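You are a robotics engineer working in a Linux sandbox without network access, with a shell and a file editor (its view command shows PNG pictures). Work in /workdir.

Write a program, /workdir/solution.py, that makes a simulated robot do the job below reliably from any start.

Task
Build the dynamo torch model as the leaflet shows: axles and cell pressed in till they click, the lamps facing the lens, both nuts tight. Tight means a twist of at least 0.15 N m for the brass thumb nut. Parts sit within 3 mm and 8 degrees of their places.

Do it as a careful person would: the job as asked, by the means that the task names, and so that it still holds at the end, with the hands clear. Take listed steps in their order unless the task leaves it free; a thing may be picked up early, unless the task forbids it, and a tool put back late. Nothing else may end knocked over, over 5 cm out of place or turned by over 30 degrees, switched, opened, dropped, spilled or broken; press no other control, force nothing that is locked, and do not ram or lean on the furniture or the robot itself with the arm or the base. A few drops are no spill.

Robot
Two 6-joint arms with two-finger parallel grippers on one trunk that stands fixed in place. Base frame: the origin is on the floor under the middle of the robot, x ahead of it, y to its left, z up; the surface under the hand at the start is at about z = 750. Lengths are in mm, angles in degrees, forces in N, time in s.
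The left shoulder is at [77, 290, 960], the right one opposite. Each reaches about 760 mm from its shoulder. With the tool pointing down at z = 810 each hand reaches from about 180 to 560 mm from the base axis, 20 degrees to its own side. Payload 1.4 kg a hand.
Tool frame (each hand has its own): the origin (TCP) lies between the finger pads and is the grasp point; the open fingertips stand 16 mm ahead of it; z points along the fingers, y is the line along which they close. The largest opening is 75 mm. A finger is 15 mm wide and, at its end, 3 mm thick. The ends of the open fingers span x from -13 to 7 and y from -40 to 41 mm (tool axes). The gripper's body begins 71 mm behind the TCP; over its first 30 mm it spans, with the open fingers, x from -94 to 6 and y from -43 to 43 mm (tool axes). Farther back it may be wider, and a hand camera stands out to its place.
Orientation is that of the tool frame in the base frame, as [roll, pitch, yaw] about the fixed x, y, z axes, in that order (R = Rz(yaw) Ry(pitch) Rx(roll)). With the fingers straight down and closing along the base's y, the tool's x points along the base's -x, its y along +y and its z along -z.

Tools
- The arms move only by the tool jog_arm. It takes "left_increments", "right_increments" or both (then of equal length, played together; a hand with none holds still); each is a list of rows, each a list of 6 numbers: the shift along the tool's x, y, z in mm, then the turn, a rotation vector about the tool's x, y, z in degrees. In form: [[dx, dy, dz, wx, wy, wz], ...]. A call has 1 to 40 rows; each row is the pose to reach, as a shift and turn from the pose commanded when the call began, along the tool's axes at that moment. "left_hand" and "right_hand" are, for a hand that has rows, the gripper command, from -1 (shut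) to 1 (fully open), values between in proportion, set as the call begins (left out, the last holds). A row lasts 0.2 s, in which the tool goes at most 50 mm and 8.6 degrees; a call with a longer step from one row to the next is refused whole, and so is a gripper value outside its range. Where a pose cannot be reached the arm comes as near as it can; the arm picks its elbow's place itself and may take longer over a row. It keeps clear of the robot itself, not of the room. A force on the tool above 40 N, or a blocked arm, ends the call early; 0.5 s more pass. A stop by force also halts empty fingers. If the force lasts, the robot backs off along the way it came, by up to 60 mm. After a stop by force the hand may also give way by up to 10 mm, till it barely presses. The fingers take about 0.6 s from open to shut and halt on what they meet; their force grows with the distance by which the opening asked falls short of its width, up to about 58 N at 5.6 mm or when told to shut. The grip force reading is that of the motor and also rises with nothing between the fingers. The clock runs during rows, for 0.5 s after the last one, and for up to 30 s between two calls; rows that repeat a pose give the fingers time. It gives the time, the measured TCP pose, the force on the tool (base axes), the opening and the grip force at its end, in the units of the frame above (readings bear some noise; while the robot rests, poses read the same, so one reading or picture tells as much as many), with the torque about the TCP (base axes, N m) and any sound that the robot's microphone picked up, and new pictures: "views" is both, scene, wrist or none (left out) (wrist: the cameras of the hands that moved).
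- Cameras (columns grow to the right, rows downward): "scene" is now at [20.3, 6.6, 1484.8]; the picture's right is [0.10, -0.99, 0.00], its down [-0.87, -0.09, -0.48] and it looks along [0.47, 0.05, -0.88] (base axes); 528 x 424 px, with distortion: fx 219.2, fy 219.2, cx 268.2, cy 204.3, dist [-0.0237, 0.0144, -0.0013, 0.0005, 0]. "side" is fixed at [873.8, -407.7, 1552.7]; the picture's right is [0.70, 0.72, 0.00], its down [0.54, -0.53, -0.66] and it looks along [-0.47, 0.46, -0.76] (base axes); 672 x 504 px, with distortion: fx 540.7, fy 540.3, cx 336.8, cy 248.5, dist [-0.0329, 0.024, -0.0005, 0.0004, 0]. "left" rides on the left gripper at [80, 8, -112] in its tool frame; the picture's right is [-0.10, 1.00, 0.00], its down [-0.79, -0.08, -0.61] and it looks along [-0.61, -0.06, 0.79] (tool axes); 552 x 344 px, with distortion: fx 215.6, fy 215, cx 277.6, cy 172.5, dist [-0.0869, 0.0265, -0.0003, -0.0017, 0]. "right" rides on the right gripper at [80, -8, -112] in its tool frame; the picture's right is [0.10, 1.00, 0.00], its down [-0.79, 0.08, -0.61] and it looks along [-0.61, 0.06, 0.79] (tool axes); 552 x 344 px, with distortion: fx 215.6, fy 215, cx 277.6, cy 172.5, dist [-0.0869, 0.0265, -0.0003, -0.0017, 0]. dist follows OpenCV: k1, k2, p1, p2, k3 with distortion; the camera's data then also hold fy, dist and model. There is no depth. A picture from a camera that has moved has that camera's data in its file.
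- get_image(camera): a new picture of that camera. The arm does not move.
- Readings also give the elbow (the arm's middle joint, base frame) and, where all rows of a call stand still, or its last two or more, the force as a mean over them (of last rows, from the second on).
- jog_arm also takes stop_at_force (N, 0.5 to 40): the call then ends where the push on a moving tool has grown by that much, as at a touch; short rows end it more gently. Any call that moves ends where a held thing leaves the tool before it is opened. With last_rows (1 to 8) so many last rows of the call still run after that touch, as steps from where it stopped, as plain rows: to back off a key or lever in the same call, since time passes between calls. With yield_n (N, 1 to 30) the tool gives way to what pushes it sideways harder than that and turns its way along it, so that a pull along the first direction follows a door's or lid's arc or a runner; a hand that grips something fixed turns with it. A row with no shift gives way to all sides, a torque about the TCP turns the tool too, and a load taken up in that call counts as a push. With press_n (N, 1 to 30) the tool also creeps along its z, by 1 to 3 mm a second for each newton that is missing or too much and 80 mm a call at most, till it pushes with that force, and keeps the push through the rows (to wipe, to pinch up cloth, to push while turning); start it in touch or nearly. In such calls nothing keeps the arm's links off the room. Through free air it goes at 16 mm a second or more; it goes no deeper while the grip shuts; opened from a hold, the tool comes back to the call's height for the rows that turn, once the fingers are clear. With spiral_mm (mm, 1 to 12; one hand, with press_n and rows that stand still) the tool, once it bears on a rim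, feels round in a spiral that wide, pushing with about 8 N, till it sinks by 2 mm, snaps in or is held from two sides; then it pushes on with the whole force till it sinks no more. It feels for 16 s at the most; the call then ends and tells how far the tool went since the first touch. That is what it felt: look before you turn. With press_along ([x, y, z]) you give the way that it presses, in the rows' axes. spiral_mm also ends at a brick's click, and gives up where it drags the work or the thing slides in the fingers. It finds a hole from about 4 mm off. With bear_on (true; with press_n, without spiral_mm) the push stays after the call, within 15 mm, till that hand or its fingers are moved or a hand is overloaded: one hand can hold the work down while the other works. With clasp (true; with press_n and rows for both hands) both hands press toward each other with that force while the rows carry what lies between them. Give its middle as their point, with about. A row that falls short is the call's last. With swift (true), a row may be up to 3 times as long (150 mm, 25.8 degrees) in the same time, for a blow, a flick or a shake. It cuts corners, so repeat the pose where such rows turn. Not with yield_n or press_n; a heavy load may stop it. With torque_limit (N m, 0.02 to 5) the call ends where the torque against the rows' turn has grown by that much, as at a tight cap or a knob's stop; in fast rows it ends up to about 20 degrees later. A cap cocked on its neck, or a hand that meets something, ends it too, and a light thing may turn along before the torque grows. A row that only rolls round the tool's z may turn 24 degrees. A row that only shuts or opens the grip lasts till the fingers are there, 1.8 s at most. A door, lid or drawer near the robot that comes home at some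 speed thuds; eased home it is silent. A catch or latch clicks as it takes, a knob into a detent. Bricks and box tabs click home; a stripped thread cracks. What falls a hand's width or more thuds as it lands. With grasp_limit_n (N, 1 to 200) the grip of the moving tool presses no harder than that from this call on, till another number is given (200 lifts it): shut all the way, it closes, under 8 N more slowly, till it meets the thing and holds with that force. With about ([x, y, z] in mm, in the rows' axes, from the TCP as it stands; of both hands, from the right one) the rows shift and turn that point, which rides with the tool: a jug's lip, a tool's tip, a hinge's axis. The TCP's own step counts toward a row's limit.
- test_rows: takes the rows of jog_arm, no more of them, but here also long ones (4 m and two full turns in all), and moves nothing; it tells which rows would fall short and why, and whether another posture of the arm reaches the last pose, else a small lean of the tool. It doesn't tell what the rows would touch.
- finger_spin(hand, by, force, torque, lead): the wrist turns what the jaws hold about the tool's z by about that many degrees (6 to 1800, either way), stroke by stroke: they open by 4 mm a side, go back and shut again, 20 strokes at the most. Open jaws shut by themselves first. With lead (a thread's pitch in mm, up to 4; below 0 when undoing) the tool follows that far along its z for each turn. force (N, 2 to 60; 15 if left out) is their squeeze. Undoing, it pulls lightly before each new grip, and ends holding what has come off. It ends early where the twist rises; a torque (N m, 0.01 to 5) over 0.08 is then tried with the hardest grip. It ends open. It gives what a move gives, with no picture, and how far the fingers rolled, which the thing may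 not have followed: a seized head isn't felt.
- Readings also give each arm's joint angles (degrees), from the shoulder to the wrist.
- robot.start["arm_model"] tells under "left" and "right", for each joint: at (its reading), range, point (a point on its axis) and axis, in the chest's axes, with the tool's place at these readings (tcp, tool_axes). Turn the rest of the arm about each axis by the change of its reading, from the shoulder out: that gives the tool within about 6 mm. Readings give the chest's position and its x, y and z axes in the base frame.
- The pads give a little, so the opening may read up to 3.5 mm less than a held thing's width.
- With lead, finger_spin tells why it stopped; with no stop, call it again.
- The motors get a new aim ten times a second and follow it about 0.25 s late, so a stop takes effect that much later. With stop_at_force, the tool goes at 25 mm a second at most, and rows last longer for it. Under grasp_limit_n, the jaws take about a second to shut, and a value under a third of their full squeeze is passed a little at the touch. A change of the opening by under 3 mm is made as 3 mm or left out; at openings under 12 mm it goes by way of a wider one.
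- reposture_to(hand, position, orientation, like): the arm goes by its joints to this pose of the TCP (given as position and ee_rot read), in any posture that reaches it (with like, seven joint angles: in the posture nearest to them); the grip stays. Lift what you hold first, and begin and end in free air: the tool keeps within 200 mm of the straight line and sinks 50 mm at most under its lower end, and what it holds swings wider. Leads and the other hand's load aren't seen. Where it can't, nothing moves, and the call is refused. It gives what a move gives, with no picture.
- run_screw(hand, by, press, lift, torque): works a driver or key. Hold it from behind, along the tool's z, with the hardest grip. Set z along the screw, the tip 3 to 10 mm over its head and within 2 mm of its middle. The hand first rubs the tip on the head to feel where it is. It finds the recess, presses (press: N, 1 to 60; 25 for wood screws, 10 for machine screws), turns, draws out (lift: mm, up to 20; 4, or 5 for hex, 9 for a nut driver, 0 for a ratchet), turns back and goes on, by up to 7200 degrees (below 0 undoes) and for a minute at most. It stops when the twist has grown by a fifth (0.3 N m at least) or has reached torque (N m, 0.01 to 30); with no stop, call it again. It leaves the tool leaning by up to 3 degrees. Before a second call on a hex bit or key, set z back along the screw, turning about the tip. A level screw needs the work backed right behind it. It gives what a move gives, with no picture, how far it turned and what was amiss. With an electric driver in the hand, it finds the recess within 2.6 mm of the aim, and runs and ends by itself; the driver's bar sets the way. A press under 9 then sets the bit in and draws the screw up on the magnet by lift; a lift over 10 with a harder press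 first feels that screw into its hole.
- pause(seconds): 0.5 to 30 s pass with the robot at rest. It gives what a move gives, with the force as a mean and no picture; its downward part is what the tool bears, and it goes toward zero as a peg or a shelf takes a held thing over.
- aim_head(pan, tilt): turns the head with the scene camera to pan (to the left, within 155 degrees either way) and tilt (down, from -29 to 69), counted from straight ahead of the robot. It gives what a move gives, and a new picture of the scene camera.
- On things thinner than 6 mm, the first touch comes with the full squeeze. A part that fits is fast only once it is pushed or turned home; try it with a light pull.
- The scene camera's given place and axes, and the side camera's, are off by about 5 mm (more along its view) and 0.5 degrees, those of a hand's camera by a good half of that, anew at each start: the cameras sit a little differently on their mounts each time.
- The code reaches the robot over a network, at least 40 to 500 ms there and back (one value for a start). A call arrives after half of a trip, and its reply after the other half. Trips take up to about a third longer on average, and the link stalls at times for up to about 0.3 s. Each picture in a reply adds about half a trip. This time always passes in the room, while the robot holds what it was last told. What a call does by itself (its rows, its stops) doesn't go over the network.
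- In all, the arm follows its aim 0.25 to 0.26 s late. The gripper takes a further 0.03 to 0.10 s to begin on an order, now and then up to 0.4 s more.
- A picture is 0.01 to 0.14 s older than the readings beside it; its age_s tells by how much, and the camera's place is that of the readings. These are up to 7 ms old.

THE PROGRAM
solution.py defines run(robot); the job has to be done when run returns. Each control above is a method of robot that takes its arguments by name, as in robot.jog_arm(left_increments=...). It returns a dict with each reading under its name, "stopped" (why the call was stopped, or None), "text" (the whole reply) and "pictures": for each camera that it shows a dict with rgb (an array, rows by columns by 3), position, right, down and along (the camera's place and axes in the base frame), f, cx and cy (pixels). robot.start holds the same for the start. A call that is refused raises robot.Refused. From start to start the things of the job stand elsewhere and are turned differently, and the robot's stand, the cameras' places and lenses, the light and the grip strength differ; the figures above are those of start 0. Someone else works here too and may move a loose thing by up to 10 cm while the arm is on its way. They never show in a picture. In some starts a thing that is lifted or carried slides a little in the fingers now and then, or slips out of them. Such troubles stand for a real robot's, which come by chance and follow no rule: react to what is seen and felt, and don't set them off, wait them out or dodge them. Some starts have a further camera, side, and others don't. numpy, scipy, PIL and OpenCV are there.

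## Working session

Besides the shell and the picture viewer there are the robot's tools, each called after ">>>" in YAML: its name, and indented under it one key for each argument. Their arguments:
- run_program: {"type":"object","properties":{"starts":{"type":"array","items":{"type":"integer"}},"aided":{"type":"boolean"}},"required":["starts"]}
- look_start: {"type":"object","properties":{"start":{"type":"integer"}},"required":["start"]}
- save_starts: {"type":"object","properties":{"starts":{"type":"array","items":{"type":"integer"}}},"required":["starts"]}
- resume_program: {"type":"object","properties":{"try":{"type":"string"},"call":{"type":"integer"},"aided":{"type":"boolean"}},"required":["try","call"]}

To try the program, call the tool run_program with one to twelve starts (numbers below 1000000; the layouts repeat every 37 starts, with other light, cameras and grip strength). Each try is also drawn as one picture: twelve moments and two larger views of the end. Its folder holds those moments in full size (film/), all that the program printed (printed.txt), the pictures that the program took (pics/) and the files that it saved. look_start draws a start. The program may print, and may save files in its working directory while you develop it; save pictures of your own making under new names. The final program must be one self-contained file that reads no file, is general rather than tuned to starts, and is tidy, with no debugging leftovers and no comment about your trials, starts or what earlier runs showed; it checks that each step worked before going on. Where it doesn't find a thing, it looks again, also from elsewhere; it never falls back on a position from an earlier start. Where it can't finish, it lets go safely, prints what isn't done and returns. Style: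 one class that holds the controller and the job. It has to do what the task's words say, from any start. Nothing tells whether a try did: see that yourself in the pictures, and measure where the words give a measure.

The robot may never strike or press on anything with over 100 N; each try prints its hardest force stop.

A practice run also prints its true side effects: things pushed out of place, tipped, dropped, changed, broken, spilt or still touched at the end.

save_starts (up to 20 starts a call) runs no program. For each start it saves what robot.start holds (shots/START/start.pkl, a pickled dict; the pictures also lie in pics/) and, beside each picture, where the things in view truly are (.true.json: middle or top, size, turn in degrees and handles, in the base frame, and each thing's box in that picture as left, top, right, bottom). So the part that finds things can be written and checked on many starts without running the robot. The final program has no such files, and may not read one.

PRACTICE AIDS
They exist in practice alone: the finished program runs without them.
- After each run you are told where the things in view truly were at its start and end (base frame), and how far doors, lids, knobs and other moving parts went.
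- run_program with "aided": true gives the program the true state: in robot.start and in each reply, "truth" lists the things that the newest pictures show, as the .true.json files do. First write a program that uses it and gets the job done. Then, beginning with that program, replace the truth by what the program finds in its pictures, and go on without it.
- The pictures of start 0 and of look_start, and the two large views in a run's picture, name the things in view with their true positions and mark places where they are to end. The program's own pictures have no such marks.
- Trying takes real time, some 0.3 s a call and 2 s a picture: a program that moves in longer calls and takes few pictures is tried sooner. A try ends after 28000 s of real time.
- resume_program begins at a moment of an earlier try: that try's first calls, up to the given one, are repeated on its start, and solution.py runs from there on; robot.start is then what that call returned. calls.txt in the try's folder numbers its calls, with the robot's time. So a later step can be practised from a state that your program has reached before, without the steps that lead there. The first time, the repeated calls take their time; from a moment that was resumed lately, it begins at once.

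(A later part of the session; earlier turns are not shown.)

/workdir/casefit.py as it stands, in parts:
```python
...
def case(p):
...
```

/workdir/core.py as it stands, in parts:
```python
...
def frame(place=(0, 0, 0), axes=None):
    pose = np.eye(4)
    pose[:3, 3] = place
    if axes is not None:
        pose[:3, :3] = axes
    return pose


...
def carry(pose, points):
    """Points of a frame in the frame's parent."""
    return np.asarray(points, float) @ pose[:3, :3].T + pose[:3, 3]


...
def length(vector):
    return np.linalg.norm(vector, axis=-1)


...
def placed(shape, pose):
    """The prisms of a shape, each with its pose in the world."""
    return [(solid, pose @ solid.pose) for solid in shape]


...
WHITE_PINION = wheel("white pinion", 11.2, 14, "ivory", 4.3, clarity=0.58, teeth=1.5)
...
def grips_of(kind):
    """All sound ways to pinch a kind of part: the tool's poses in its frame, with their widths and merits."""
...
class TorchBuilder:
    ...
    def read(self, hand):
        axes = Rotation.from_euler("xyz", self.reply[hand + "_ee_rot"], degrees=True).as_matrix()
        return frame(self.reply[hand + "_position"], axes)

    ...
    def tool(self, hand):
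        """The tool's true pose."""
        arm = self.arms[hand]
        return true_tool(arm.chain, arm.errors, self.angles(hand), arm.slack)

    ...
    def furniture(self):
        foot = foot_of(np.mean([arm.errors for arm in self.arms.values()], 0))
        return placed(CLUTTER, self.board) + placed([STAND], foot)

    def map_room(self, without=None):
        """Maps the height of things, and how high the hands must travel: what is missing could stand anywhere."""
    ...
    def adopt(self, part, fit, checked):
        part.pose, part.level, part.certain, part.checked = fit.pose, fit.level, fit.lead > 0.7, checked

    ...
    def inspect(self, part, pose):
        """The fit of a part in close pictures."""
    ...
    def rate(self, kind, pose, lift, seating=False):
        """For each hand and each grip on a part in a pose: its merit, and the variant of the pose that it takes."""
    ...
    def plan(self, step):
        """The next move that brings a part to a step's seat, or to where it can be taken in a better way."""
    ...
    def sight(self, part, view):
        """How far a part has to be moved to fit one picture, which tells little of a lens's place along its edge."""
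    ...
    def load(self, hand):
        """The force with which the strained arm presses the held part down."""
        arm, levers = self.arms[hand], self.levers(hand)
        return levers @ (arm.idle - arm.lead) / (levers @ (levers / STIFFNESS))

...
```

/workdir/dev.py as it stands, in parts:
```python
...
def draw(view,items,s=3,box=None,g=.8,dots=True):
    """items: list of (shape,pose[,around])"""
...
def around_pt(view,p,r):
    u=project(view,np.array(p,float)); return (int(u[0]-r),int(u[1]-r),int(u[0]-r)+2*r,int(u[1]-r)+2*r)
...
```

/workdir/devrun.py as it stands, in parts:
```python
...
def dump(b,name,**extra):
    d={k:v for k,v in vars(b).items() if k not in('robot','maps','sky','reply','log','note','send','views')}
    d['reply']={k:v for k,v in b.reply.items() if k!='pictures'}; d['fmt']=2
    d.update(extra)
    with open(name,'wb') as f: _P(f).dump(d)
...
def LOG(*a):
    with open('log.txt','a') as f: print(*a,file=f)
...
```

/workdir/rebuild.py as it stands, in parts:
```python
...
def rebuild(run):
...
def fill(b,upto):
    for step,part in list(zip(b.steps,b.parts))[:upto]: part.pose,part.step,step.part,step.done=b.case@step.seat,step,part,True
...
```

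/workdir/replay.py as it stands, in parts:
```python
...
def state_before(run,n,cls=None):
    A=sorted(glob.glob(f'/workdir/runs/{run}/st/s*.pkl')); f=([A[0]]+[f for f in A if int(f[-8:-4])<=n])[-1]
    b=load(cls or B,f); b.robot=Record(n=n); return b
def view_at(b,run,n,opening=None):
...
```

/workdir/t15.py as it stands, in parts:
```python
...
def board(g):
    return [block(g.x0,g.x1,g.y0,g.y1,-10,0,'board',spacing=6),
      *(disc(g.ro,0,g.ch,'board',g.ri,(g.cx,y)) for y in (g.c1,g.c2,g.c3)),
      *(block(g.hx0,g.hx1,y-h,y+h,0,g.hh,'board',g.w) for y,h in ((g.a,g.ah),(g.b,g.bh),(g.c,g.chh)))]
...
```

```bash
cd /workdir && cat replay.py; cat src/i_stock.py
```

```text
import os; os.environ['OPENBLAS_NUM_THREADS']='1'
exec(open('/workdir/devjob.py').read())
import json
from mont import mont
def LOG(*a): builtins.print(*a,flush=True)
def state_before(run,n,cls=None):
    A=sorted(glob.glob(f'/workdir/runs/{run}/st/s*.pkl')); f=([A[0]]+[f for f in A if int(f[-8:-4])<=n])[-1]
    b=load(cls or B,f); b.robot=Record(n=n); return b
def view_at(b,run,n,opening=None):
    calls=[int(l.split()[0]) for l in open(f'/workdir/runs/{run}/calls.txt') if 'get_image' in l]
    F=sorted([f for f in glob.glob(f'/workdir/runs/{run}/pics/*.json') if f.endswith(('left.json','right.json')) and not os.path.basename(f).startswith('000')],key=lambda f:int(os.path.basename(f).split('_')[0]))
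    f=F[calls.index(n)]; hand=f.split('_')[-1][:-5]; d=json.load(open(f)); d['rgb']=cv2.imread(f[:-5]+'.png')[...,::-1]
    read=make_view(d).pose@inverse(b.arms[hand].mount)
    b.reply={**b.reply,hand+'_position':read[:3,3],hand+'_ee_rot':Rotation.from_matrix(read[:3,:3]).as_euler('xyz',degrees=True)}
    if opening is not None: b.reply[hand+'_gripper_width']=opening
    b.robot.get_image=lambda camera:{'pictures':{hand:d}}
    return hand,b.look(hand)
    # ------------------------------------------------------------ finding the parts

    def ground(self, below=0.0):
        """The height of what loose parts can lie on; a fallen one may rest on fitted parts, up to a height."""
        fitted = [item for part in self.parts if part.step is not None for item in placed(part.kind.shape, part.pose)
                  if corners_of(*item)[:, 2].max() < below]
        return height_map(placed(BOARD[:1], self.board) + placed(CASE[:2], self.case) + fitted)

    def around(self, part, reach=90):
        return near(self.solids(part), carry(part.pose, part.kind.middle), part.kind.radius + reach)

    def missing(self, kind=None):
        return [part for part in self.parts if part.pose is None and (kind is None or part.kind is kind)]

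    def nearer_hand(self, point):
        """The hand that reaches a point more easily; the other one gets out of its way."""
        hand = min(HANDS, key=lambda h: length(self.arms[h].chain.points[0] - point))
        self.make_way(hand)
        return hand

    def make_way(self, hand):
        """Parks the other arm."""
        for other in HANDS:
            if other != hand and length(gap(self.park_pose(other), self.tool(other))[:3]) > 30:
                self.travel(other, self.park_pose(other))

    def take_stock(self, views):
        """Finds the missing parts: first those that wait in holders, then the loose ones."""
        for kind, holder in HOLDERS:
            pose = self.board @ holder
            middle = carry(pose, kind.middle)
            if self.missing(kind) and not any(part.pose is not None and length(gap(part.pose, pose)[:2]) < 10
                                              for part in self.parts):
                fit = refine(nearest_views(views, middle, 4), kind, pose, near(self.solids(), middle, kind.radius + 90),
                             (2, 2, 0.3, 1, 1, 1))
                self.note("holder", kind=kind, fit=fit, pose=pose)
                if fit.merit > DOUBTFUL:
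                    self.missing(kind)[0].pose = fit.pose
        self.map_room()
        self.locate(views)
        if any(part.last is not None for part in self.missing()):
            self.locate(views, on_top=True)
        self.map_room()

    def locate(self, views, on_top=False):
        """Looks for the missing parts in the pictures, and takes a closer look at what is in doubt."""
        ground, furniture = self.ground(2000 * on_top), self.furniture()
        if on_top:
            grid = carry(self.case, make_grid((0, 10), (155, 88), 3))
        else:
            grid = carry(self.board, make_grid((15, 8), (219, 450), 3))
        grid[..., 2] = height_at(ground, grid)
        strange, colour = evidence(views, self.solids() + furniture + placed([TABLE], self.board), grid, on_top)
        strange *= height_at(height_map(furniture[:-1]), grid) <= TABLE_TOP
        for kind in SEARCH_ORDER:
            for part in self.missing(kind):
                taken = height_map([item for other in self.parts if other.pose is not None and other.hand is None
                                    and not (on_top and other.step) for item in placed(other.kind.shape, other.pose)])
                fits = []
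                for place in likely_places(kind, strange * (height_at(taken, grid, 9) <= TABLE_TOP), colour, grid, 6):
                    fits.append(self.weigh(part, recognise(views, kind, place, self.solids(), ground)))
                    if fits[-1].merit > SURE:
                        break
                fits.sort(key=lambda fit: -fit.merit)
                self.note("found", kind=kind, fits=fits)
                best = DOUBTFUL
                for fit in fits[:3 + self.setbacks // 2]:
                    if best < FAIR and 0.2 < fit.merit <= SURE:
                        fit = self.inspect(part, fit.pose)
                    if best < min(fit.merit, FAIR):
                        best = fit.merit
                        self.adopt(part, fit, fit.level and fit.lead > 1)

    def weigh(self, part, fit):
        """Lowers the merit of a find where tries have been in vain, and to nothing where another of its kind lies."""
        middle = carry(fit.pose, part.kind.middle)
        others = [item for other in self.parts if other.kind is part.kind and other is not part
                  and other.pose is not None and other.hand is None for item in placed(other.kind.shape, other.pose)]
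        fit.merit -= 0.08 * np.clip(sum(length(place - middle) < 25 for place in self.vain) - 1, 0, 4)
        fit.merit *= not near(others, middle, 1)
        return fit

    def adopt(self, part, fit, checked):
        part.pose, part.level, part.certain, part.checked = fit.pose, fit.level, fit.lead > 0.7, checked

    def close_ups(self, hand, kind, pose, around, count, earlier=()):
        """More pictures of a part from close by and from different sides."""
        views, faces = list(earlier), pose[:3, :3] @ kind.marks[0].normal if kind.marks else None
        for _ in range(count):
            for distance in (195, 230, 270, 320):
                view = self.look_at(hand, carry(pose, kind.middle), distance, views, faces, around)
                if view is not None:
                    views.append(view)
                    break
        return views

    def inspect(self, part, pose):
        """The fit of a part in close pictures."""
        kind, middle = part.kind, carry(pose, part.kind.middle)
        ground, around = self.ground(middle[2]), near(self.solids(part), middle, kind.radius + 90)
        views = self.close_ups(self.nearer_hand(middle), kind, pose, around, 3)
        fit = measure(views, kind, pose, around, ground)
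        if fit.merit < SURE:
            place = np.r_[middle[:2], height_at(ground, middle)]
            fit = max(fit, recognise(views, kind, place, around, ground), key=lambda f: f.rank)
        if fit.merit > DOUBTFUL and fit.lead < 1:
            views = self.close_ups(self.nearer_hand(middle), kind, fit.pose, around, 3, views)
            fit = measure(views, kind, fit.pose, around, ground)
        self.note("inspected", kind=kind, fit=fit, views=views, around=around)
        return self.weigh(part, fit)

    def lose(self, part):
        part.pose, part.last = None, carry(part.pose, part.kind.middle)
        self.map_room()

    def update_stock(self, kind):
        """Makes sure where all parts of a kind are: looks closely, then round the last known place, then everywhere."""
        for wide in (False, True, None):
            for part in self.parts:
                part.inspected = part.kind is kind and part.pose is not None and not part.checked
                if part.inspected:
                    fit = self.inspect(part, part.pose)
                    self.adopt(part, fit, True)
                    if fit.merit < DOUBTFUL:
                        self.lose(part)
            self.map_room()
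            lost, views = [part.last for part in self.missing(kind) if part.last is not None], []
            if not self.missing(kind):
                return
            for hand in HANDS if wide else ():
                self.make_way(hand)
                views += self.survey(hand, self.spots(hand))
            for place in lost if wide is False else ():
                spots = np.vstack([self.spots(hand) for hand in HANDS])
                distances = length((spots - place)[:, :2])
                views += self.survey(self.nearer_hand(place), spots[distances < max(125, distances.min() + 75)])
            if views:
                self.take_stock(views)
        self.vain = []
        raise Setback(f"the {kind.name} was not found")

    def move_case(self, pose):
        for part in self.parts:
            if part.step is not None:
                part.pose = pose @ inverse(self.case) @ part.pose
        self.case = pose

    def check_case(self, view, spans=(6, 4, 3, 2, 2)):
        """Corrects the case's pose by one picture."""
        level = flat(*self.case[:2, 3], BOARD_TOP, heading(self.case[:, 0]))
        shape = CASE + [solid for part in self.parts if part.step is not None
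                        for solid in rebased(part.kind.shape, inverse(self.case) @ part.pose)]
        fit = fit_shape([view], shape, level, (spans[0], spans[0], 1, 0.2, 0.2, 2), placed(BOARD, self.board), spans)
        self.note("case", fit=fit, view=view, shape=shape, change=gap(fit.pose, self.case))
        self.case_lost = fit.share < 0.35
        if self.case_lost:
            raise Setback("the case is no longer where it was")
        self.move_case(fit.pose)

    def find_case_again(self):
        """Finds the case with the head camera, and then more exactly with a hand's."""
        self.map_room()
        for hand in HANDS:
            self.travel(hand, self.park_pose(hand))
        pose = self.overview()[0]
        self.move_case(pose @ flat(0, 0, 0, 180) @ frame((0, -24.8, 0)) if pose[:3, 0] @ self.case[:3, 0] < 0 else pose)
        self.map_room()
        middle = carry(self.case, FLOOR * Z)
        view = self.look_at(self.nearer_hand(middle), middle, 290)
        if view is None:
            raise Setback("the case is out of sight")
        self.check_case(view, (12, 8, 6, 4, 3, 2, 2))
        self.map_room()
```

```bash
cd /workdir && cat src/g_plan.py; grep -n "STAND" src/*.py | cut -c1-190
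```

```text
# ---------------------------------------------------------------- planning grips

HANDS = ("left", "right")
SPINS = frames(np.zeros(3), spin(Z, np.arange(0, 360, 15)))
JAW_ROOM, RELEASE_ROOM = 10.0, 8.0


def spaced(low, high, spacing):
    return np.linspace(low, high, 1 + int(np.ceil((high - low) / spacing)))


def inside_finger(points, margin):
    """Which points of the tool's frame lie within the outline of a finger's face."""
    far = np.interp(points[..., 2], FINGER_FACE[5:0:-1, 1], FINGER_FACE[5:0:-1, 0])
    return (points[..., 2] < FINGERTIP + margin) & (points[..., 0] < 7 + margin) & (points[..., 0] > far - 1.4 * margin)


def grips_of(kind):
    """All sound ways to pinch a kind of part: the tool's poses in its frame, with their widths and merits."""
    if kind.grips is None:
        found = [grips_on(kind, hold, side, pitch) for hold in kind.holds for side in (0, 180)[:2 - kind.round]
                 for pitch in np.arange(-180, 180, 7.5)]
        kind.grips = Record(**{key: np.concatenate([vars(f)[key] for f in found]) for key in vars(found[0])})
    return kind.grips


def grips_on(kind, hold, side, pitch):
    """The pinches of one hold, from one direction, that have enough of its faces between the pads."""
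    def inner(low, high, spacing):
        inset = min(0.3 * (high - low), 5)
        return spaced(low + inset, high - inset, spacing)

    rolls, depths = ((0, -4, 4, -8, 8), (1, 5, 7.5, 9)) if kind is COVER else (0, (-1, 1, 3, 5.5, 9))
    roll, x, z, depth = (values.ravel() for values in np.meshgrid(
        rolls, inner(*hold.across, 15), inner(*hold.heights, 8), depths))
    axes = turn(Z * side) @ spin(Y, pitch) @ spin(X, roll) @ DOWN
    poses = frames(np.c_[x, 0 * x, z] + axes[:, :, 2] * (depth - FINGERTIP)[:, None], axes)
    face = np.stack(np.meshgrid(spaced(*hold.across, 2), 0, spaced(*hold.heights, 1)), -1).reshape(-1, 3)
    face = face[::1 + len(face) // 300]
    local = (face - poses[:, None, :3, 3]) @ axes
    patch = (np.abs(local[..., 0]) < 6.5) & (local[..., 2] < FINGERTIP - 1) & (local[..., 2] > -12)
    count = np.maximum(patch.sum(1), 1)
    middle = patch @ face / count[:, None]
    extent = np.sqrt(12 * (patch * length(face - middle[:, None]) ** 2).sum(1) / count)
    arm = length((middle - carry(inverse(hold.pose), kind.middle * (not kind.bore)))[:, :2])
    poses = hold.pose @ poses
    local = (kind.points - poses[:, None, :3, 3]) @ poses[:, :3, :3]
    aside = np.abs(local[..., 1]) - hold.width / 2
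    clash = (inside_finger(local, 1.5) & (aside > 1.5) & (aside < 22 + JAW_ROOM)) | (local[..., 2] < -55)
    keep = (extent > 3.5) & ~clash.any(1)
    merit = hold.merit + np.minimum(extent, 16) / 10 + np.minimum(depth, 5) / 15 - arm / 60
    if kind is COVER:
        bite = FINGERTIP - ((np.c_[x, 0 * x, 0 * x] + kind.middle - poses[:, :3, 3]) * poses[:, :3, 2]).sum(1)
        merit += np.minimum(bite - 0.5 * np.abs(roll) - 6, 1) / 3 - np.abs(roll) / 20
    return Record(poses=poses[keep], widths=np.full(keep.sum(), hold.width), merits=merit[keep])


def variants_of(kind, pose):
    """All poses that look the same as this one."""
    poses = pose @ np.array(kind.twins)
    if kind.round:
        level = heading(pose[2, :2]) if abs(pose[2, 2]) < 0.99 else 0.0
        poses = (pose @ flat(0, 0, 0, level) @ SPINS[:, None] @ np.array(kind.twins)).reshape(-1, 4, 4)
    return poses


def rate_grips(arm, maps, kind, variants, lift, seating, daring):
    """The merit of each grip on each variant of a part's pose; -inf where it is out of reach or has no room.

    For seating, the hand should be more upright and opens less; daring is how many millimetres of its margin may be
    given up, and lets it roll farther to the side.
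    """
    grips, (care, spare) = grips_of(kind), (2.2, RELEASE_ROOM) if seating else (1.0, JAW_ROOM)
    downward = -variants[:, 2, :3] @ grips.poses[:, :3, 2].T
    slanted = np.abs(variants[:, 2, :3] @ grips.poses[:, :3, 1].T)
    which, grip = np.nonzero((downward > 0.2) & (slanted < (0.26 if seating else min(0.26 + 0.25 * daring, 0.75))))
    tools = variants[which] @ grips.poses[grip]
    room = joint_room(arm.chain, arm.errors, tools)
    room[room > 2] = np.minimum(room[room > 2], joint_room(arm.chain, arm.errors, shifted(tools[room > 2], lift * Z)))
    clear = np.full(len(tools), -np.inf)
    for width in np.unique(grips.widths):
        chosen = (room > 2) & (grips.widths[grip] == width)
        if chosen.any():
            hand = hand_points(width + spare, swept=spare)
            clear[chosen] = clearance(maps, arm.chain, tools[chosen], hand, TIGHT)
    pitch = np.degrees(np.arccos(np.clip(downward[which, grip], -1, 1)))
    grazing = np.clip(0.75 - tools[:, 2, :3] @ unit(arm.mount[:3, 3]), 0, 0.6)
    merit = (np.minimum(room, 16) / 10 + np.minimum(clear, 4) / 6 + np.minimum(clear, 0) / 4 - care * (pitch / 50) ** 2
             - 3 * slanted[which, grip] - 2 * grazing)
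    close = (clear > -daring) & (tools[:, 0, 3] < STAND.high[0] + 190)
    read = forward(arm.chain, motor_angles(arm.chain, arm.errors, tools[close]))[0]
    aside = np.minimum(stand_room(read, 30), stand_room(shifted(read, 30 * Z + 10 * X), 30))
    merit[close] -= 0.3 * np.clip(5 - aside, 0, 8)
    merits = np.full(downward.shape, -np.inf)
    merits[which, grip] = np.where(clear > -daring, merit, -np.inf)
    return merits


def link(kind, start, end):
    """The best single move of a part between two rated poses: its hand, its grip and the poses that go with them."""
    merits = start.merits + grips_of(kind).merits + end.merits
    best = np.unravel_index(merits.argmax(), merits.shape)
    return Record(merit=merits[best], hand=HANDS[best[0]], index=best[1], start=start.variants[start.choices[best]],
                  end=end.variants[end.choices[best]])


def risk(merit):
    """The cost of a move; it grows fast as the move's merit falls."""
    return 1.3 + np.exp((3.7 - merit) / 1.5)


def safest_way(kind, start, rests, seat, direct):
    """The least total risk from a start to a seat, and the resting places on the way; direct is the merit of none."""
    table = np.array([stop.merits.ravel() for stop in (start, *rests, seat)], np.float32)
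    risks = risk(np.array([(table + row + np.tile(grips_of(kind).merits, 2)).max(1) for row in table]))
    risks[0, -1] = risks[-1, 0] = risk(direct)
    totals, before = dijkstra(np.minimum(risks, 1e6), indices=0, return_predecessors=True)
    way, stop = [], before[-1]
    while stop > 0:
        way, stop = [rests[stop - 1]] + way, before[stop]
    return totals[-1], way


def longest_run(flags):
    """The first index and the length of the longest run of true values round a ring."""
    edges = np.flatnonzero(np.diff(np.r_[0, flags, flags, 0].astype(int)))
    firsts, counts = np.r_[edges[::2], 0], np.r_[edges[1::2] - edges[::2], 0]
    return firsts[counts.argmax()], counts.max()
src/d_models.py:58:STAND = block(-200, 166, -435, 435, 805, 866, "black", spacing=50)
src/f_space.py:98:            beneath = (heights > STAND.high[2] - 8) & (points[..., 2] < STAND.low[2] - 15)
src/f_space.py:106:    room, close = np.full(len(poses), np.inf), poses[:, 0, 3] < STAND.high[0] + 190
src/f_space.py:108:    beyond = np.maximum(STAND.low - points, points - STAND.high)
src/g_parts.py:172:            and not blocked(STAND, np.eye(4), view.pose[None, :3, 3], point[None], 3).any()]
src/g_plan.py:92:    close = (clear > -daring) & (tools[:, 0, 3] < STAND.high[0] + 190)
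src/h_robot.py:77:        return placed(CLUTTER, self.board) + placed([STAND], foot)
src/h_robot.py:264:            board = find_board(view, placed(CASE, case.pose) + placed([STAND], np.eye(4)))
src/j_job.py:104:        up = Z + 0.7 * X * (height_at(self.maps, np.vstack([tips, points]), 6).max() > STAND.high[2] - 8)
```

```bash
cd /workdir && cat devjob.py | head -40; cat > t146.py <<'EOF'
exec(open('/workdir/rebuild.py').read().split("if __name__")[0])
for s in sys.argv[1:]:
    run='062_start'+s; b=rebuild(run); os.makedirs(f'runs/{run}/st',exist_ok=True); dump(b,f'runs/{run}/st/s0000.pkl'); LOG(run,b.case[:3,3],b.board[:3,3])
EOF
time (python t146.py 228 & python t146.py 231; wait); awk '$2>1005 && $2<1090' runs/062_start231/calls.txt | grep get_image | tr '\n' ';'
```

```text
exec(open('/workdir/devrun.py').read())
exec(open('/workdir/dev.py').read().split('from mont import mont')[1].split('def save')[0])
import builtins,resource
CAP=115
NAMES={'lever':'toothed lever','coil':'copper coil','white pinion':'short white pinion','flywheel':'model flywheel','sleeve':'spacer sleeve','switch':'red switch block','reflector':'model reflector','lens':'model lens','cover':'clear cover','axle':'steel axle'}
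def print(*a,**k):
    if 'file' in k: builtins.print(*a,**k)
    elif not str(a[0]).startswith('Setback'): builtins.print(*a)
class Counting:
    def __init__(s,robot,n=0): s.r=robot; s.n=n; s.start=robot.start; s.Refused=robot.Refused; s.truth={}; s.until=time.time()+60*CAP
    def __getattr__(s,k):
        def call(**a):
            if time.time()>s.until: raise KeyboardInterrupt('wall cap')
            try: out=getattr(s.r,k)(**a)
            except s.Refused as e: LOG('   #%d REFUSED'%s.n,k,str(e)[:200]); raise
            s.n+=1
            with open('calls.pkl','ab') as f: pickle.dump((s.n,k,a,{x:y for x,y in out.items() if x not in('pictures','arm_model')}),f)
            for t in out.get('truth',[]): s.truth[t['name']]=(s.n,t)
            if out.get('stopped') or 'heard' in out['text'] or 'reach' in out['text']:
                LOG('   #%d %s t%.0f'%(s.n,k,out['t']),{x:y for x,y in a.items() if 'incr' not in x and x!='press_along'},'|',' / '.join(l for l in out['text'].split('\n') if not l.startswith(('left_','right_','chest','head','t:')) and 'joints allow' not in l)[:260])
            return out
        return call
class B(TorchBuilder):
    last_landing=None
    def shot(s,name,view,items,p,r=70):
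        try: rr=max(8,int(r*215/length(view.pose[:3,3]-p))); im=draw(view,items,120/rr,around_pt(view,p,rr))
        except Exception: return
        cv2.putText(im,'%d %s'%(s.robot.n,name),(2,12),0,.45,(0,0,255)); os.makedirs('dbg',exist_ok=True); cv2.imwrite('dbg/%04d_%s.jpg'%(s.robot.n,name.replace(' ','_')),im)
    def save(s,**x): os.makedirs('st',exist_ok=True); dump(s,'st/s%04d.pkl'%s.robot.n,**x)
    def take_stock(s,views):
        s.save(views=[slim(Record(**{**vars(v),'solids':[]})) for v in views]); os.rename('st/s%04d.pkl'%s.robot.n,'st/v%04d.pkl'%s.robot.n)
        super().take_stock(views); LOG('#%d STOCK missing'%s.robot.n,[p.kind.name for p in s.missing()])
    def fit_part(s,step):
        s.save(); LOG(time.strftime('%H:%M'),'#%d t%.0f cpu%.0f STEP %d %s try %d'%(s.robot.n,s.reply['t'],time.process_time(),[x is step for x in s.steps].index(True),step.kind.name,s.setbacks))
        super().fit_part(step)
    def insert(s,way,step): s.save(); super().insert(way,step)
    def plan(s,step): s.t0=time.process_time(); return super().plan(step)
    def true_of(s,kind,p):
        T=[t for t in s.reply.get('truth',[]) if NAMES.get(kind.name,kind.name) in t['name']]
        return [(t['centre'],t.get('tilt',0)) for t in T if length(np.array(t['centre'])-p)<60]
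062_start228 [309.35  47.16 760.  ] [353.1   40.13 760.  ]
062_start231 [345.45  49.7  760.  ] [345.22  48.89 760.  ]
598 1009.2 s get_image;600 1013.0 s get_image;602 1015.8 s get_image;607 1021.8 s get_image;609 1024.5 s get_image;611 1029.7 s get_image;616 1036.5 s get_image;618 1042.5 s get_image;620 1045.2 s get_image;623 1050.9 s get_image;632 1064.5 s get_image;646 1081.8 s get_image;648 1087.1 s get_image;
real	0m25.979s
user	0m29.895s
sys	0m0.453s
```

```bash
cd /workdir && sed -n 30,250p src/h_robot.py
```

```text
    def make_arm(self, hand):
        read = self.read(hand)
        return Record(chain=make_chain(self.robot.start, hand), errors=USUAL_ERRORS, slack=0.0, part=None,
                      lead=np.zeros(6), idle=np.zeros(6),
                      mount=inverse(read) @ make_view(self.robot.start["pictures"][hand]).pose,
                      side=1 if hand == "left" else -1, doubt=45.0, gain=np.ones(3, np.float32))

    # ------------------------------------------------------------ readings

    def read(self, hand):
        axes = Rotation.from_euler("xyz", self.reply[hand + "_ee_rot"], degrees=True).as_matrix()
        return frame(self.reply[hand + "_position"], axes)

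    def angles(self, hand):
        return backward(self.arms[hand].chain, self.read(hand))

    def tool(self, hand):
        """The tool's true pose."""
        arm = self.arms[hand]
        return true_tool(arm.chain, arm.errors, self.angles(hand), arm.slack)

    def opening(self, hand):
        return self.reply[hand + "_gripper_width"]

    def look(self, hand):
        """A new picture of a wrist camera, with its true pose."""
        arm = self.arms[hand]
        self.reply = {**self.reply, **self.robot.get_image(camera=hand)}
        view, tool = make_view(self.reply["pictures"][hand]), self.tool(hand)
        view.pose, view.gain = tool @ nudge(arm.mount, arm.errors[MOUNT]), arm.gain
        view.hidden = hand_mask(view, tool, self.opening(hand) + 3 * (arm.part is not None))
        view.solids = [] if arm.part is None else placed(arm.part.kind.shape, tool @ arm.part.grip)
        return view

    # ------------------------------------------------------------ the room

    def solids(self, without=None):
        """All that is known to be on the table."""
        found = placed(BOARD, self.board) + placed(CASE, self.case)
        for part in self.parts:
            if part is not without and part.pose is not None and part.hand is None:
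                found += placed(part.kind.shape, part.pose)
        return found

    def furniture(self):
        foot = foot_of(np.mean([arm.errors for arm in self.arms.values()], 0))
        return placed(CLUTTER, self.board) + placed([STAND], foot)

    def map_room(self, without=None):
        """Maps the height of things, and how high the hands must travel: what is missing could stand anywhere."""
        solids = self.solids(without) + self.furniture() + placed(COLUMNS, np.eye(4))
        blankets = [BLANKET] if self.missing() or self.case_lost else []
        unknown = placed(blankets, shifted(self.board, 40 * self.case_lost * Z))
        self.maps, self.sky = height_map(solids), height_map(solids + unknown)
        tall = cv2.dilate((self.maps[0] > 10000).astype(np.uint8), np.ones((23, 23), np.uint8))
        self.maps[0][tall > 0] = 15000

    # ------------------------------------------------------------ moving

    def send(self, hand, path, **options):
        """One call that turns the motors' aims by as much as it takes from the present angles through a path.

        What the motors fall short by adds to the lead of their aims, which a stop takes away.
        """
        arm, before = self.arms[hand], self.angles(hand)
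        aims = forward(arm.chain, np.vstack([before, path]) + arm.lead)[0]
        steps = inverse(aims[0]) @ aims[1:]
        rows = np.c_[steps[:, :3, 3], turn_of(steps)]
        self.reply = self.robot.jog_arm(**{hand + "_increments": rows.round(3).tolist()}, **options)
        text, after, swings = self.reply["text"], self.angles(hand), np.array(path)[:, 0]
        self.clicked |= "snap" in text or "click" in text
        arm.lead = (backward(arm.chain, aims[-1]) - after) * (not self.reply["stopped"] and "out of reach" not in text)
        for swing in np.diff(np.r_[before[0], swings[np.abs(swings - swings[-1]) > 0.5], after[0]]):
            arm.slack = np.clip(arm.slack + swing / USUAL_ERRORS[PLAY], -1, 1)
        part = arm.part
        if part is not None and self.opening(hand) < part.width - 4:
            part.pose, part.hand, part.last, arm.part = None, None, self.tool(hand)[:3, 3], None
            raise Setback(f"the {part.kind.name} slipped out of the fingers")
        if self.reply["stopped"] and "torque_limit" not in options:
            raise Setback(f"the {hand} arm was stopped: {self.reply['stopped']}")

    def follow(self, hand, path, stride=30.0, **options):
        """Moves through a dense path of motor angles, in rows of even length."""
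        chain, path = self.arms[hand].chain, np.vstack([self.angles(hand), path])
        poses = forward(chain, path)[0]
        turns = length(turn_of(poses[1:, :3, :3] @ poses[:-1, :3, :3].transpose(0, 2, 1)))
        far = np.cumsum(np.maximum(length(np.diff(poses[:, :3, 3], axis=0)) / stride, turns / 7.5))
        marks = np.linspace(0, far[-1], int(far[-1]) + 2)[1:]
        aims = np.stack([np.interp(marks, np.r_[0, far], column) for column in path.T], 1)
        for rows in np.array_split(aims, 1 + len(aims) // 39):
            self.send(hand, [*rows, rows[-1]], **options)
            if self.reply["stopped"]:
                break
            if length(gap(forward(chain, rows[-1])[0], self.read(hand))[:3]) > 25:
                raise Setback(f"the {hand} arm fell short")

    def set_jaws(self, hand, opening):
        self.send(hand, [self.angles(hand)], **{hand + "_hand": float(np.clip(opening / 37.5 - 1, -1, 1))})

    def motors_for(self, hand, poses):
        """The motor angles for true poses close by."""
        arm = self.arms[hand]
        here = motor_angles(arm.chain, arm.errors, self.tool(hand))
        return self.angles(hand) + motor_angles(arm.chain, arm.errors, np.array(poses)) - here

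    def glide(self, hand, goal, stride=10.0, **options):
        """Goes straight to a true pose close by."""
        start = self.tool(hand)
        path = [nudge(start, share * gap(goal, start)) for share in np.linspace(0, 1, 7)[1:]]
        self.follow(hand, self.motors_for(hand, path), stride, **options)

    def load_points(self, hand):
        part = self.arms[hand].part
        return () if part is None else carry(part.grip, part.kind.points)

    def route(self, hand, goal, tries=0):
        """A path of motor angles to a true pose that rises just enough to clear everything, if there is one."""
        arm, start, groups = self.arms[hand], self.tool(hand), hand_points(self.opening(hand), self.load_points(hand))

        def headroom(angles):
            return clearance(self.sky, arm.chain, true_tool(arm.chain, arm.errors, angles), groups, ROOMY) - arm.doubt

        def exits(pose):
            """The ways straight up from a pose that end in free room, or else the highest one."""
            poses = shifted(pose, np.arange(0, 200, 5.0)[:, None] * Z)
            reachable = np.cumprod(np.r_[True, joint_room(arm.chain, arm.errors, poses[1:]) > 0.5]).sum()
            angles = motor_angles(arm.chain, arm.errors, poses[:reachable])
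            room = headroom(angles)
            free = np.flatnonzero(room > 7)[::4]
            return [(angles[:k + 1], room[k]) for k in (free if len(free) else [room.argmax()])]

        def line(*corners):
            return np.vstack([np.linspace(a, b, 2 + int(np.abs(b - a).max() / 1.5))
                              for a, b in zip(corners, corners[1:])])

        def detours(ends):
            """Corners on the way: none, postures with the hand drawn in, or random ones that are near those."""
            hubs, (low, high) = np.array([np.r_[end[0], HUB_POSTURE[1:]] for end in ends]), arm.chain.limits.T
            yield from ([], [hubs.mean(0)], hubs)
            while True:
                drawn_in = ends + self.dice.random((2, 6)) * (hubs - ends)
                yield np.clip(drawn_in + self.dice.normal(0, 8, (2, 6)), low + 3, high - 3)

        ups, downs = exits(start), exits(goal)
        pairs = sorted(((up, down) for up in ups for down in downs), key=lambda pair: len(pair[0][0]) + len(pair[1][0]))
        corners = [detours(np.array([up[-1], down[-1]])) for (up, _), (down, _) in pairs]
        for _ in range(3 + tries // len(pairs)):
            for ((up, first), (down, last)), between in zip(pairs, corners):
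                across = line(up[-1], *next(between), down[-1])
                climb = np.arange(len(across)) / (2 + self.setbacks)
                needed = np.minimum(first + climb, max(last, -5 - arm.doubt) + climb[::-1])
                aside = stand_room(forward(arm.chain, across)[0], self.opening(hand))
                if (headroom(across) > np.minimum(needed, 7) - 2).all() and aside.min() > min(*aside[[0, -1]], 8) - 2:
                    return np.vstack([up, across, down[::-1]])
        return None

    def travel(self, hand, goal):
        """Goes to a true pose, over everything on the table."""
        path = self.route(hand, goal, 150)
        if path is None:
            raise Setback(f"no free way for the {hand} arm")
        self.follow(hand, path)
        self.arms[hand].idle = self.arms[hand].lead

    def visit(self, hand, poses):
        """Goes to the first of some poses that has a free way to it; returns its index."""
        for index, pose in enumerate(poses[:12]):
            path = self.route(hand, pose)
            if path is not None:
                self.follow(hand, path)
                return index
        return None

    def rise(self, hand, height, up=Z):
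        """Goes straight up, as far as the joints allow."""
        arm = self.arms[hand]
        poses = shifted(self.tool(hand), np.linspace(0, height, 9)[1:, None] * up)
        reachable = np.cumprod(joint_room(arm.chain, arm.errors, poses) > 0.5).sum()
        self.glide(hand, poses[max(reachable - 1, 0)])

    def turn_motors(self, hand, *changes, rows=1):
        """Turns the motors by small angles in one call; what the tool bears on keeps it from getting there."""
        path = [self.angles(hand)]
        for change in changes:
            count = int(np.clip(1 + np.abs(change) @ ROWS_PER_DEGREE, rows, 20))
            path += list(path[-1] + np.outer(np.arange(1, count + 1) / count, change))
        self.send(hand, path[1:])

    def change_for(self, hand, step):
        return self.motors_for(hand, [nudge(self.tool(hand), step)])[0] - self.angles(hand)

    def ease(self, hand, lift=0.0):
        """Takes back the commands that the tool could not follow, so that it bears on nothing; then lifts it."""
        arm = self.arms[hand]
        self.turn_motors(hand, -arm.lead, self.change_for(hand, lift * UP_WAY))
        arm.idle = np.zeros(6)

    def settle(self, hand, goal, aside=0.8, upward=1.0, tries=9):
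        """Corrects the soft arm's aim till the fingertips, and what they hold, rest where they should."""
        points = np.vstack([hand_points(30)[0], np.reshape(self.load_points(hand), (-1, 3))])
        for count in range(tries):
            miss = carry(goal, points) - carry(self.tool(hand), points)
            landed = self.reply[hand + "_wrist_force"][2] > 6 and miss[:, 2].mean() < 0
            if landed and miss[:, 2].mean() < -4:
                raise Setback(f"the {hand} hand has landed on something")
            if landed or length(miss / (aside, aside, upward)).max() < 1.2 + count / 8:
                break
            self.turn_motors(hand, self.change_for(hand, gap(goal, self.tool(hand))))
        self.note("settle", miss=gap(goal, self.tool(hand)), count=count)

    def park_pose(self, hand):
        side = self.arms[hand].side
        return frame((290, 500 * side, 1000), turn(Z * 40 * side) @ DOWN)

    def viewpoints(self, hand, target, distance):
        """Free and reachable tool poses from which the wrist camera sees a point ahead of the fingers."""
        arm = self.arms[hand]
        slants = (11, 21) if arm.part is None else (2, 10)
        yaw, pitch, roll, slant = (values.ravel() for values in np.meshgrid(
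            np.arange(-120, 121, 15), np.arange(-25, 51, 12.5), (-30, -15, 0, 15, 30), slants))
```

```bash
cd /workdir && cat > t147.py <<'EOF'
exec(open('/workdir/rebuild.py').read().split("if __name__")[0])
np.set_printoptions(precision=2,suppress=True)
def study(run,groups,sight):
    b=state_before(run,0); fill(b,8); part=[p for p in b.parts if p.kind is WHITE_PINION][0]; out=[]
    st=int(run.split('start')[1]); T={t['name']:t for f in glob.glob(f'shots/{st}/pics/*.true.json') for t in (lambda d:d if isinstance(d,list) else d['things'])(json.load(open(f)))}
    LOG([t for n,t in T.items() if 'white' in n]); LOG('stand',b.furniture()[-1][1][:3,3])
    guess=np.array({228:(179,245,755),231:(172,215,755)}[st],float); part.pose=frame(guess)
    for k,ns in enumerate(groups):
        views=[view_at(b,run,n,30)[1] for n in ns]; b.close_ups=lambda *a,**k:views; b.nearer_hand=lambda p:'left'
        fit=b.inspect(part,part.pose); b.adopt(part,fit,True)
        LOG(run,ns,'merit %.2f lead %.2f'%(fit.merit,fit.lead),fit.level,carry(fit.pose,WHITE_PINION.middle),'axis',fit.pose[:3,2])
        for v in views:
            p=carry(fit.pose,WHITE_PINION.middle); rr=int(35*215/length(v.pose[:3,3]-p)); out.append(cv2.resize(draw(v,placed(WHITE_PINION.shape,fit.pose),100/rr,around_pt(v,p,rr)),(200,200)))
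        for b.setbacks in (0,1,2,3):
            b.map_room(part); r=b.rate(WHITE_PINION,part.pose,50); LOG('  setbacks',b.setbacks,'grips',np.isfinite(r.merits).sum(),r.merits.max())
    b.setbacks=2; b.map_room(part)
    way=b.plan(b.steps[8]); tool=way.start@grips_of(WHITE_PINION).poses[way.index]; LOG('way',way.hand,way.merit,way.seats,'start axis',way.start[:3,2],'\n',tool)
    part.pose=way.start; v=view_at(b,run,sight,32)[1]; part.inspected=True; d=b.sight(part,v); LOG('sight',carry(d@part.pose,WHITE_PINION.middle)-carry(part.pose,WHITE_PINION.middle))
    p=carry(part.pose,WHITE_PINION.middle); rr=int(35*215/length(v.pose[:3,3]-p)); out.append(cv2.resize(draw(v,placed(WHITE_PINION.shape,d@part.pose),100/rr,around_pt(v,p,rr)),(200,200)))
    LOG('tool at sight\n',b.tool('left'))
    return out
a=study('062_start228',[(581,583,585),(590,592,594)],597)
c=study('062_start231',[(607,609,611),(616,618,620)],623)
cv2.imwrite('v/m.png',np.vstack([np.hstack(a),np.hstack(c)]))
EOF
time python t147.py
```

```text
[{'name': 'short white pinion', 'centre': [181.0, 249.0, 762.0], 'size': [23.0, 23.0, 14.0], 'yaw': -168.0, 'tilt': 29, 'foot_top_z': [749.0, 775.0], 'box': [403, -3, 424, 6]}]
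stand [16.67 -4.7  -7.73]
   #0 inspected white pinion m0.89 [179. 245. 761.] t31 
062_start228 (581, 583, 585) merit 0.89 lead inf False [179.02 245.35 761.44] axis [-0.52 -0.04  0.85]Traceback (most recent call last):
  File "/workdir/t147.py", line 22, in <module>
    a=study('062_start228',[(581,583,585),(590,592,594)],597)
  File "/workdir/t147.py", line 13, in study
    p=carry(fit.pose,WHITE_PINION.middle); rr=int(35*215/length(v.pose[:3,3]-p)); out.append(cv2.resize(draw(v,placed(WHITE_PINION.shape,fit.pose),100/rr,around_pt(v,p,rr)),(200,200)))
                                                                                                        ~~~~^^^^^^^^^^^^^^^^^^^^^^^^^^^^^^^^^^^^^^^^^^^^^^^^^^^^^^^^^^^^^^^^
  File "<string>", line 8, in draw
  File "/workdir/core.py", line 415, in find_edges
    eye, own = view.pose[:3, 3], placed(shape, pose)
                                 ~~~~~~^^^^^^^^^^^^^
  File "/workdir/core.py", line 120, in placed
    return [(solid, pose @ solid.pose) for solid in shape]
                                                    ^^^^^
TypeError: 'types.SimpleNamespace' object is not iterable

real	0m2.079s
user	0m1.061s
sys	0m0.081s
```

View /workdir/v/m.png

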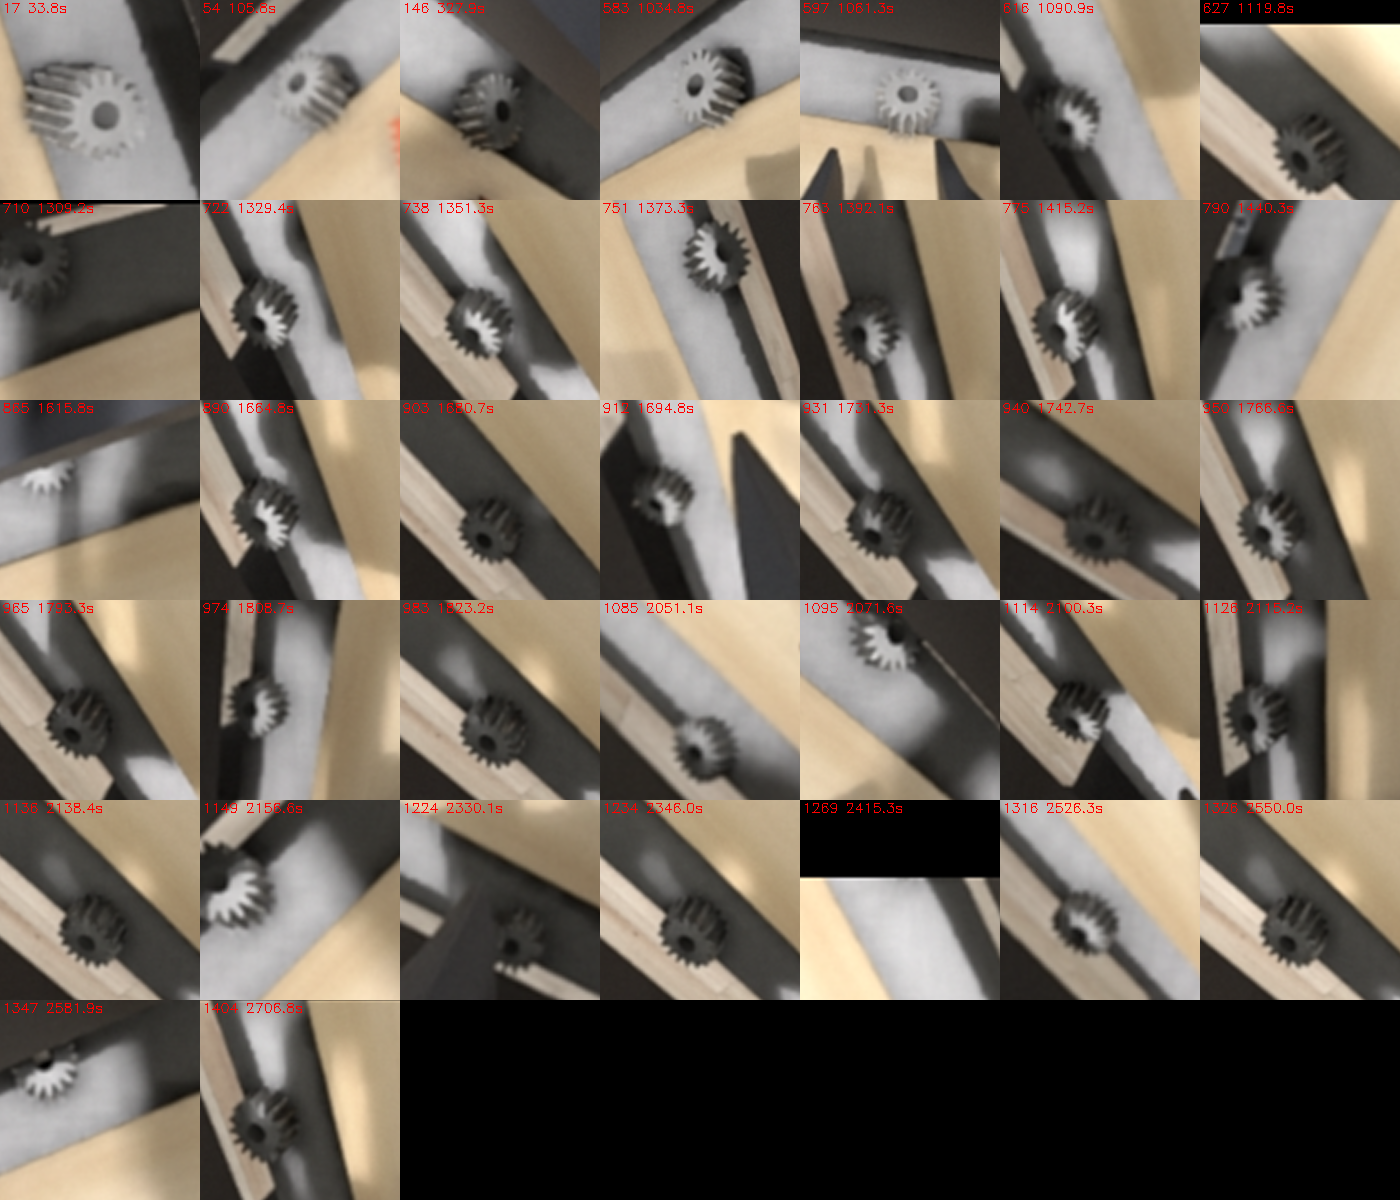

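```bash
cd /workdir && sed -i 's/draw(v,placed(WHITE_PINION.shape,fit.pose)/draw(v,[(WHITE_PINION.shape,fit.pose)]/; s/draw(v,placed(WHITE_PINION.shape,d@part.pose)/draw(v,[(WHITE_PINION.shape,d@part.pose)]/' t147.py && time python t147.py; sed -n 40,115p src/f_space.py
```

```text
[{'name': 'short white pinion', 'centre': [181.0, 249.0, 762.0], 'size': [23.0, 23.0, 14.0], 'yaw': -168.0, 'tilt': 29, 'foot_top_z': [749.0, 775.0], 'box': [403, -3, 424, 6]}]
stand [16.67 -4.7  -7.73]
   #0 inspected white pinion m0.89 [179. 245. 761.] t31 
062_start228 (581, 583, 585) merit 0.89 lead inf False [179.02 245.35 761.44] axis [-0.52 -0.04  0.85]
  setbacks 0 grips 0 -inf
  setbacks 1 grips 0 -inf
  setbacks 2 grips 0 -inf
  setbacks 3 grips 0 -inf
   #0 inspected white pinion m1.08 [178. 246. 760.] t30 
062_start228 (590, 592, 594) merit 1.08 lead inf False [177.87 245.93 759.96] axis [-0.5   0.08  0.86]
  setbacks 0 grips 0 -inf
  setbacks 1 grips 0 -inf
  setbacks 2 grips 0 -inf
  setbacks 3 grips 0 -inf
#0 PLAN white pinion left SEAT merit -inf w22 pitch 180 -> 0 tcp [ -0.   0. -11.] from [178. 246. 753.] to [278.  29. 823.] cpu 0.3
def hand_points(opening, load=(), swept=0.0):
    """Points of the hand in the tool's frame, grouped by the margin that they need: tips, fingers and load, body."""
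    return [finger_points(TIP_SAMPLES, opening, swept).reshape(-1, 3),
            np.vstack([finger_points(FINGER_SAMPLES, opening, swept).reshape(-1, 3), np.reshape(load, (-1, 3))]),
            np.vstack([BODY_POINTS, finger_points(FINGER_FACE[-2:], opening).reshape(-1, 3)])]


def hand_mask(view, tool, opening):
    """The pixels of a wrist picture that the hand covers."""
    mask = np.zeros(view.rgb.shape[:2], np.uint8)
    fingers = finger_points(np.delete(FINGER_FACE, 4, 0), opening).reshape(2, -1, 3)
    palm = box_points((-94, 10), (-50, 50), (-80, -62), spacing=15)
    for points in (*fingers, palm):
        cv2.fillConvexPoly(mask, cv2.convexHull(np.round(project(view, carry(tool, points))).astype(np.int32)), 1)
    return cv2.dilate(mask, np.ones((5, 5), np.uint8)) > 0


def corners_of(solid, pose):
    return carry(pose, np.vstack([np.c_[solid.start, np.full(len(solid.start), z)]
                                  for z in (solid.low[2], solid.high[2])]))


def height_map(solids):
    """The height of what stands on each square millimetre, in tenths of a millimetre."""
    heights = np.full(MAP_SIZE[::-1], 10 * TABLE_TOP, np.int16)
    for corners, solid, pose in sorted(((corners_of(*s), *s) for s in solids), key=lambda item: item[0][:, 2].max()):
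        flat_points = np.round((corners[:, :2] - MAP_CORNER) * 8).astype(np.int32)
        if abs(pose[2, 2]) > 0.99:
            loops = np.split(flat_points[:len(solid.start)], solid.breaks)
        else:
            loops = [cv2.convexHull(flat_points)]
        cv2.fillPoly(heights, loops, int(10 * corners[:, 2].max()), shift=3)
    return {0: heights}


def height_at(maps, points, margin=0):
    """The greatest height within a margin of each point."""
    if margin not in maps:
        size = 2 * int(margin) + 1
        brush = cv2.getStructuringElement(cv2.MORPH_ELLIPSE if margin < 20 else cv2.MORPH_RECT, (size, size))
        maps[margin] = cv2.dilate(maps[0], brush)
    u = np.clip((points[..., 0] - (MAP_CORNER[0] - 0.5)).astype(np.int32), 0, MAP_SIZE[0] - 1)
    v = np.clip((points[..., 1] - (MAP_CORNER[1] - 0.5)).astype(np.int32), 0, MAP_SIZE[1] - 1)
    return maps[margin][v, u] * np.float32(0.1)


def clearance(maps, chain, poses, groups, margins):
    """How far the hand and wrist stay above everything at each pose, less their margins."""
    least = np.full(len(poses), np.inf)
    joints = forward(chain, backward(chain, poses))[1]
    wrist = np.stack([joints[:, 3], joints[:, 5], joints[:, 5] + 1.5 * (joints[:, 4] - joints[:, 5]),
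                      poses[:, :3] @ (-44, 0, -120, 1)], 1)
    for group, margin, lift in zip(groups, margins, TIGHT):
        alive = np.flatnonzero(least > -10)
        for batch in np.array_split(alive, 1 + len(alive) // 1500):
            local = np.c_[group, np.ones(len(group))].astype(np.float32)
            points = local @ poses[batch, :3].transpose(0, 2, 1).astype(np.float32)
            heights = height_at(maps, points, margin)
            beneath = (heights > STAND.high[2] - 8) & (points[..., 2] < STAND.low[2] - 15)
            heights[beneath] = height_at(maps, points[beneath] + OVERHANG * X, margin)
            least[batch] = np.minimum(least[batch], (points[..., 2] - heights).min(1) - lift)
    return np.minimum(least, (wrist[..., 2] - height_at(maps, wrist, margins[3])).min(1) - TIGHT[3])


def stand_room(poses, opening):
    """How far the hand stays from the robot's stand; the robot itself goes by the poses that its motors read."""
    room, close = np.full(len(poses), np.inf), poses[:, 0, 3] < STAND.high[0] + 190
    points = np.vstack(hand_points(opening))[::2] @ poses[close, :3, :3].transpose(0, 2, 1) + poses[close, None, :3, 3]
    beyond = np.maximum(STAND.low - points, points - STAND.high)
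    room[close] = (length(np.maximum(beyond, 0)) + np.minimum(beyond.max(-1), 0)).min(1)
    return roomTraceback (most recent call last):
  File "/workdir/t147.py", line 22, in <module>
    a=study('062_start228',[(581,583,585),(590,592,594)],597)
  File "/workdir/t147.py", line 17, in study
    way=b.plan(b.steps[8]); tool=way.start@grips_of(WHITE_PINION).poses[way.index]; LOG('way',way.hand,way.merit,way.seats,'start axis',way.start[:3,2],'\n',tool)
  File "<string>", line 37, in plan
  File "/workdir/core.py", line 1932, in plan
    raise Setback(f"no way to move the {kind.name}")
Setback: no way to move the white pinion

real	0m2.081s
user	0m1.780s
sys	0m0.111s
```

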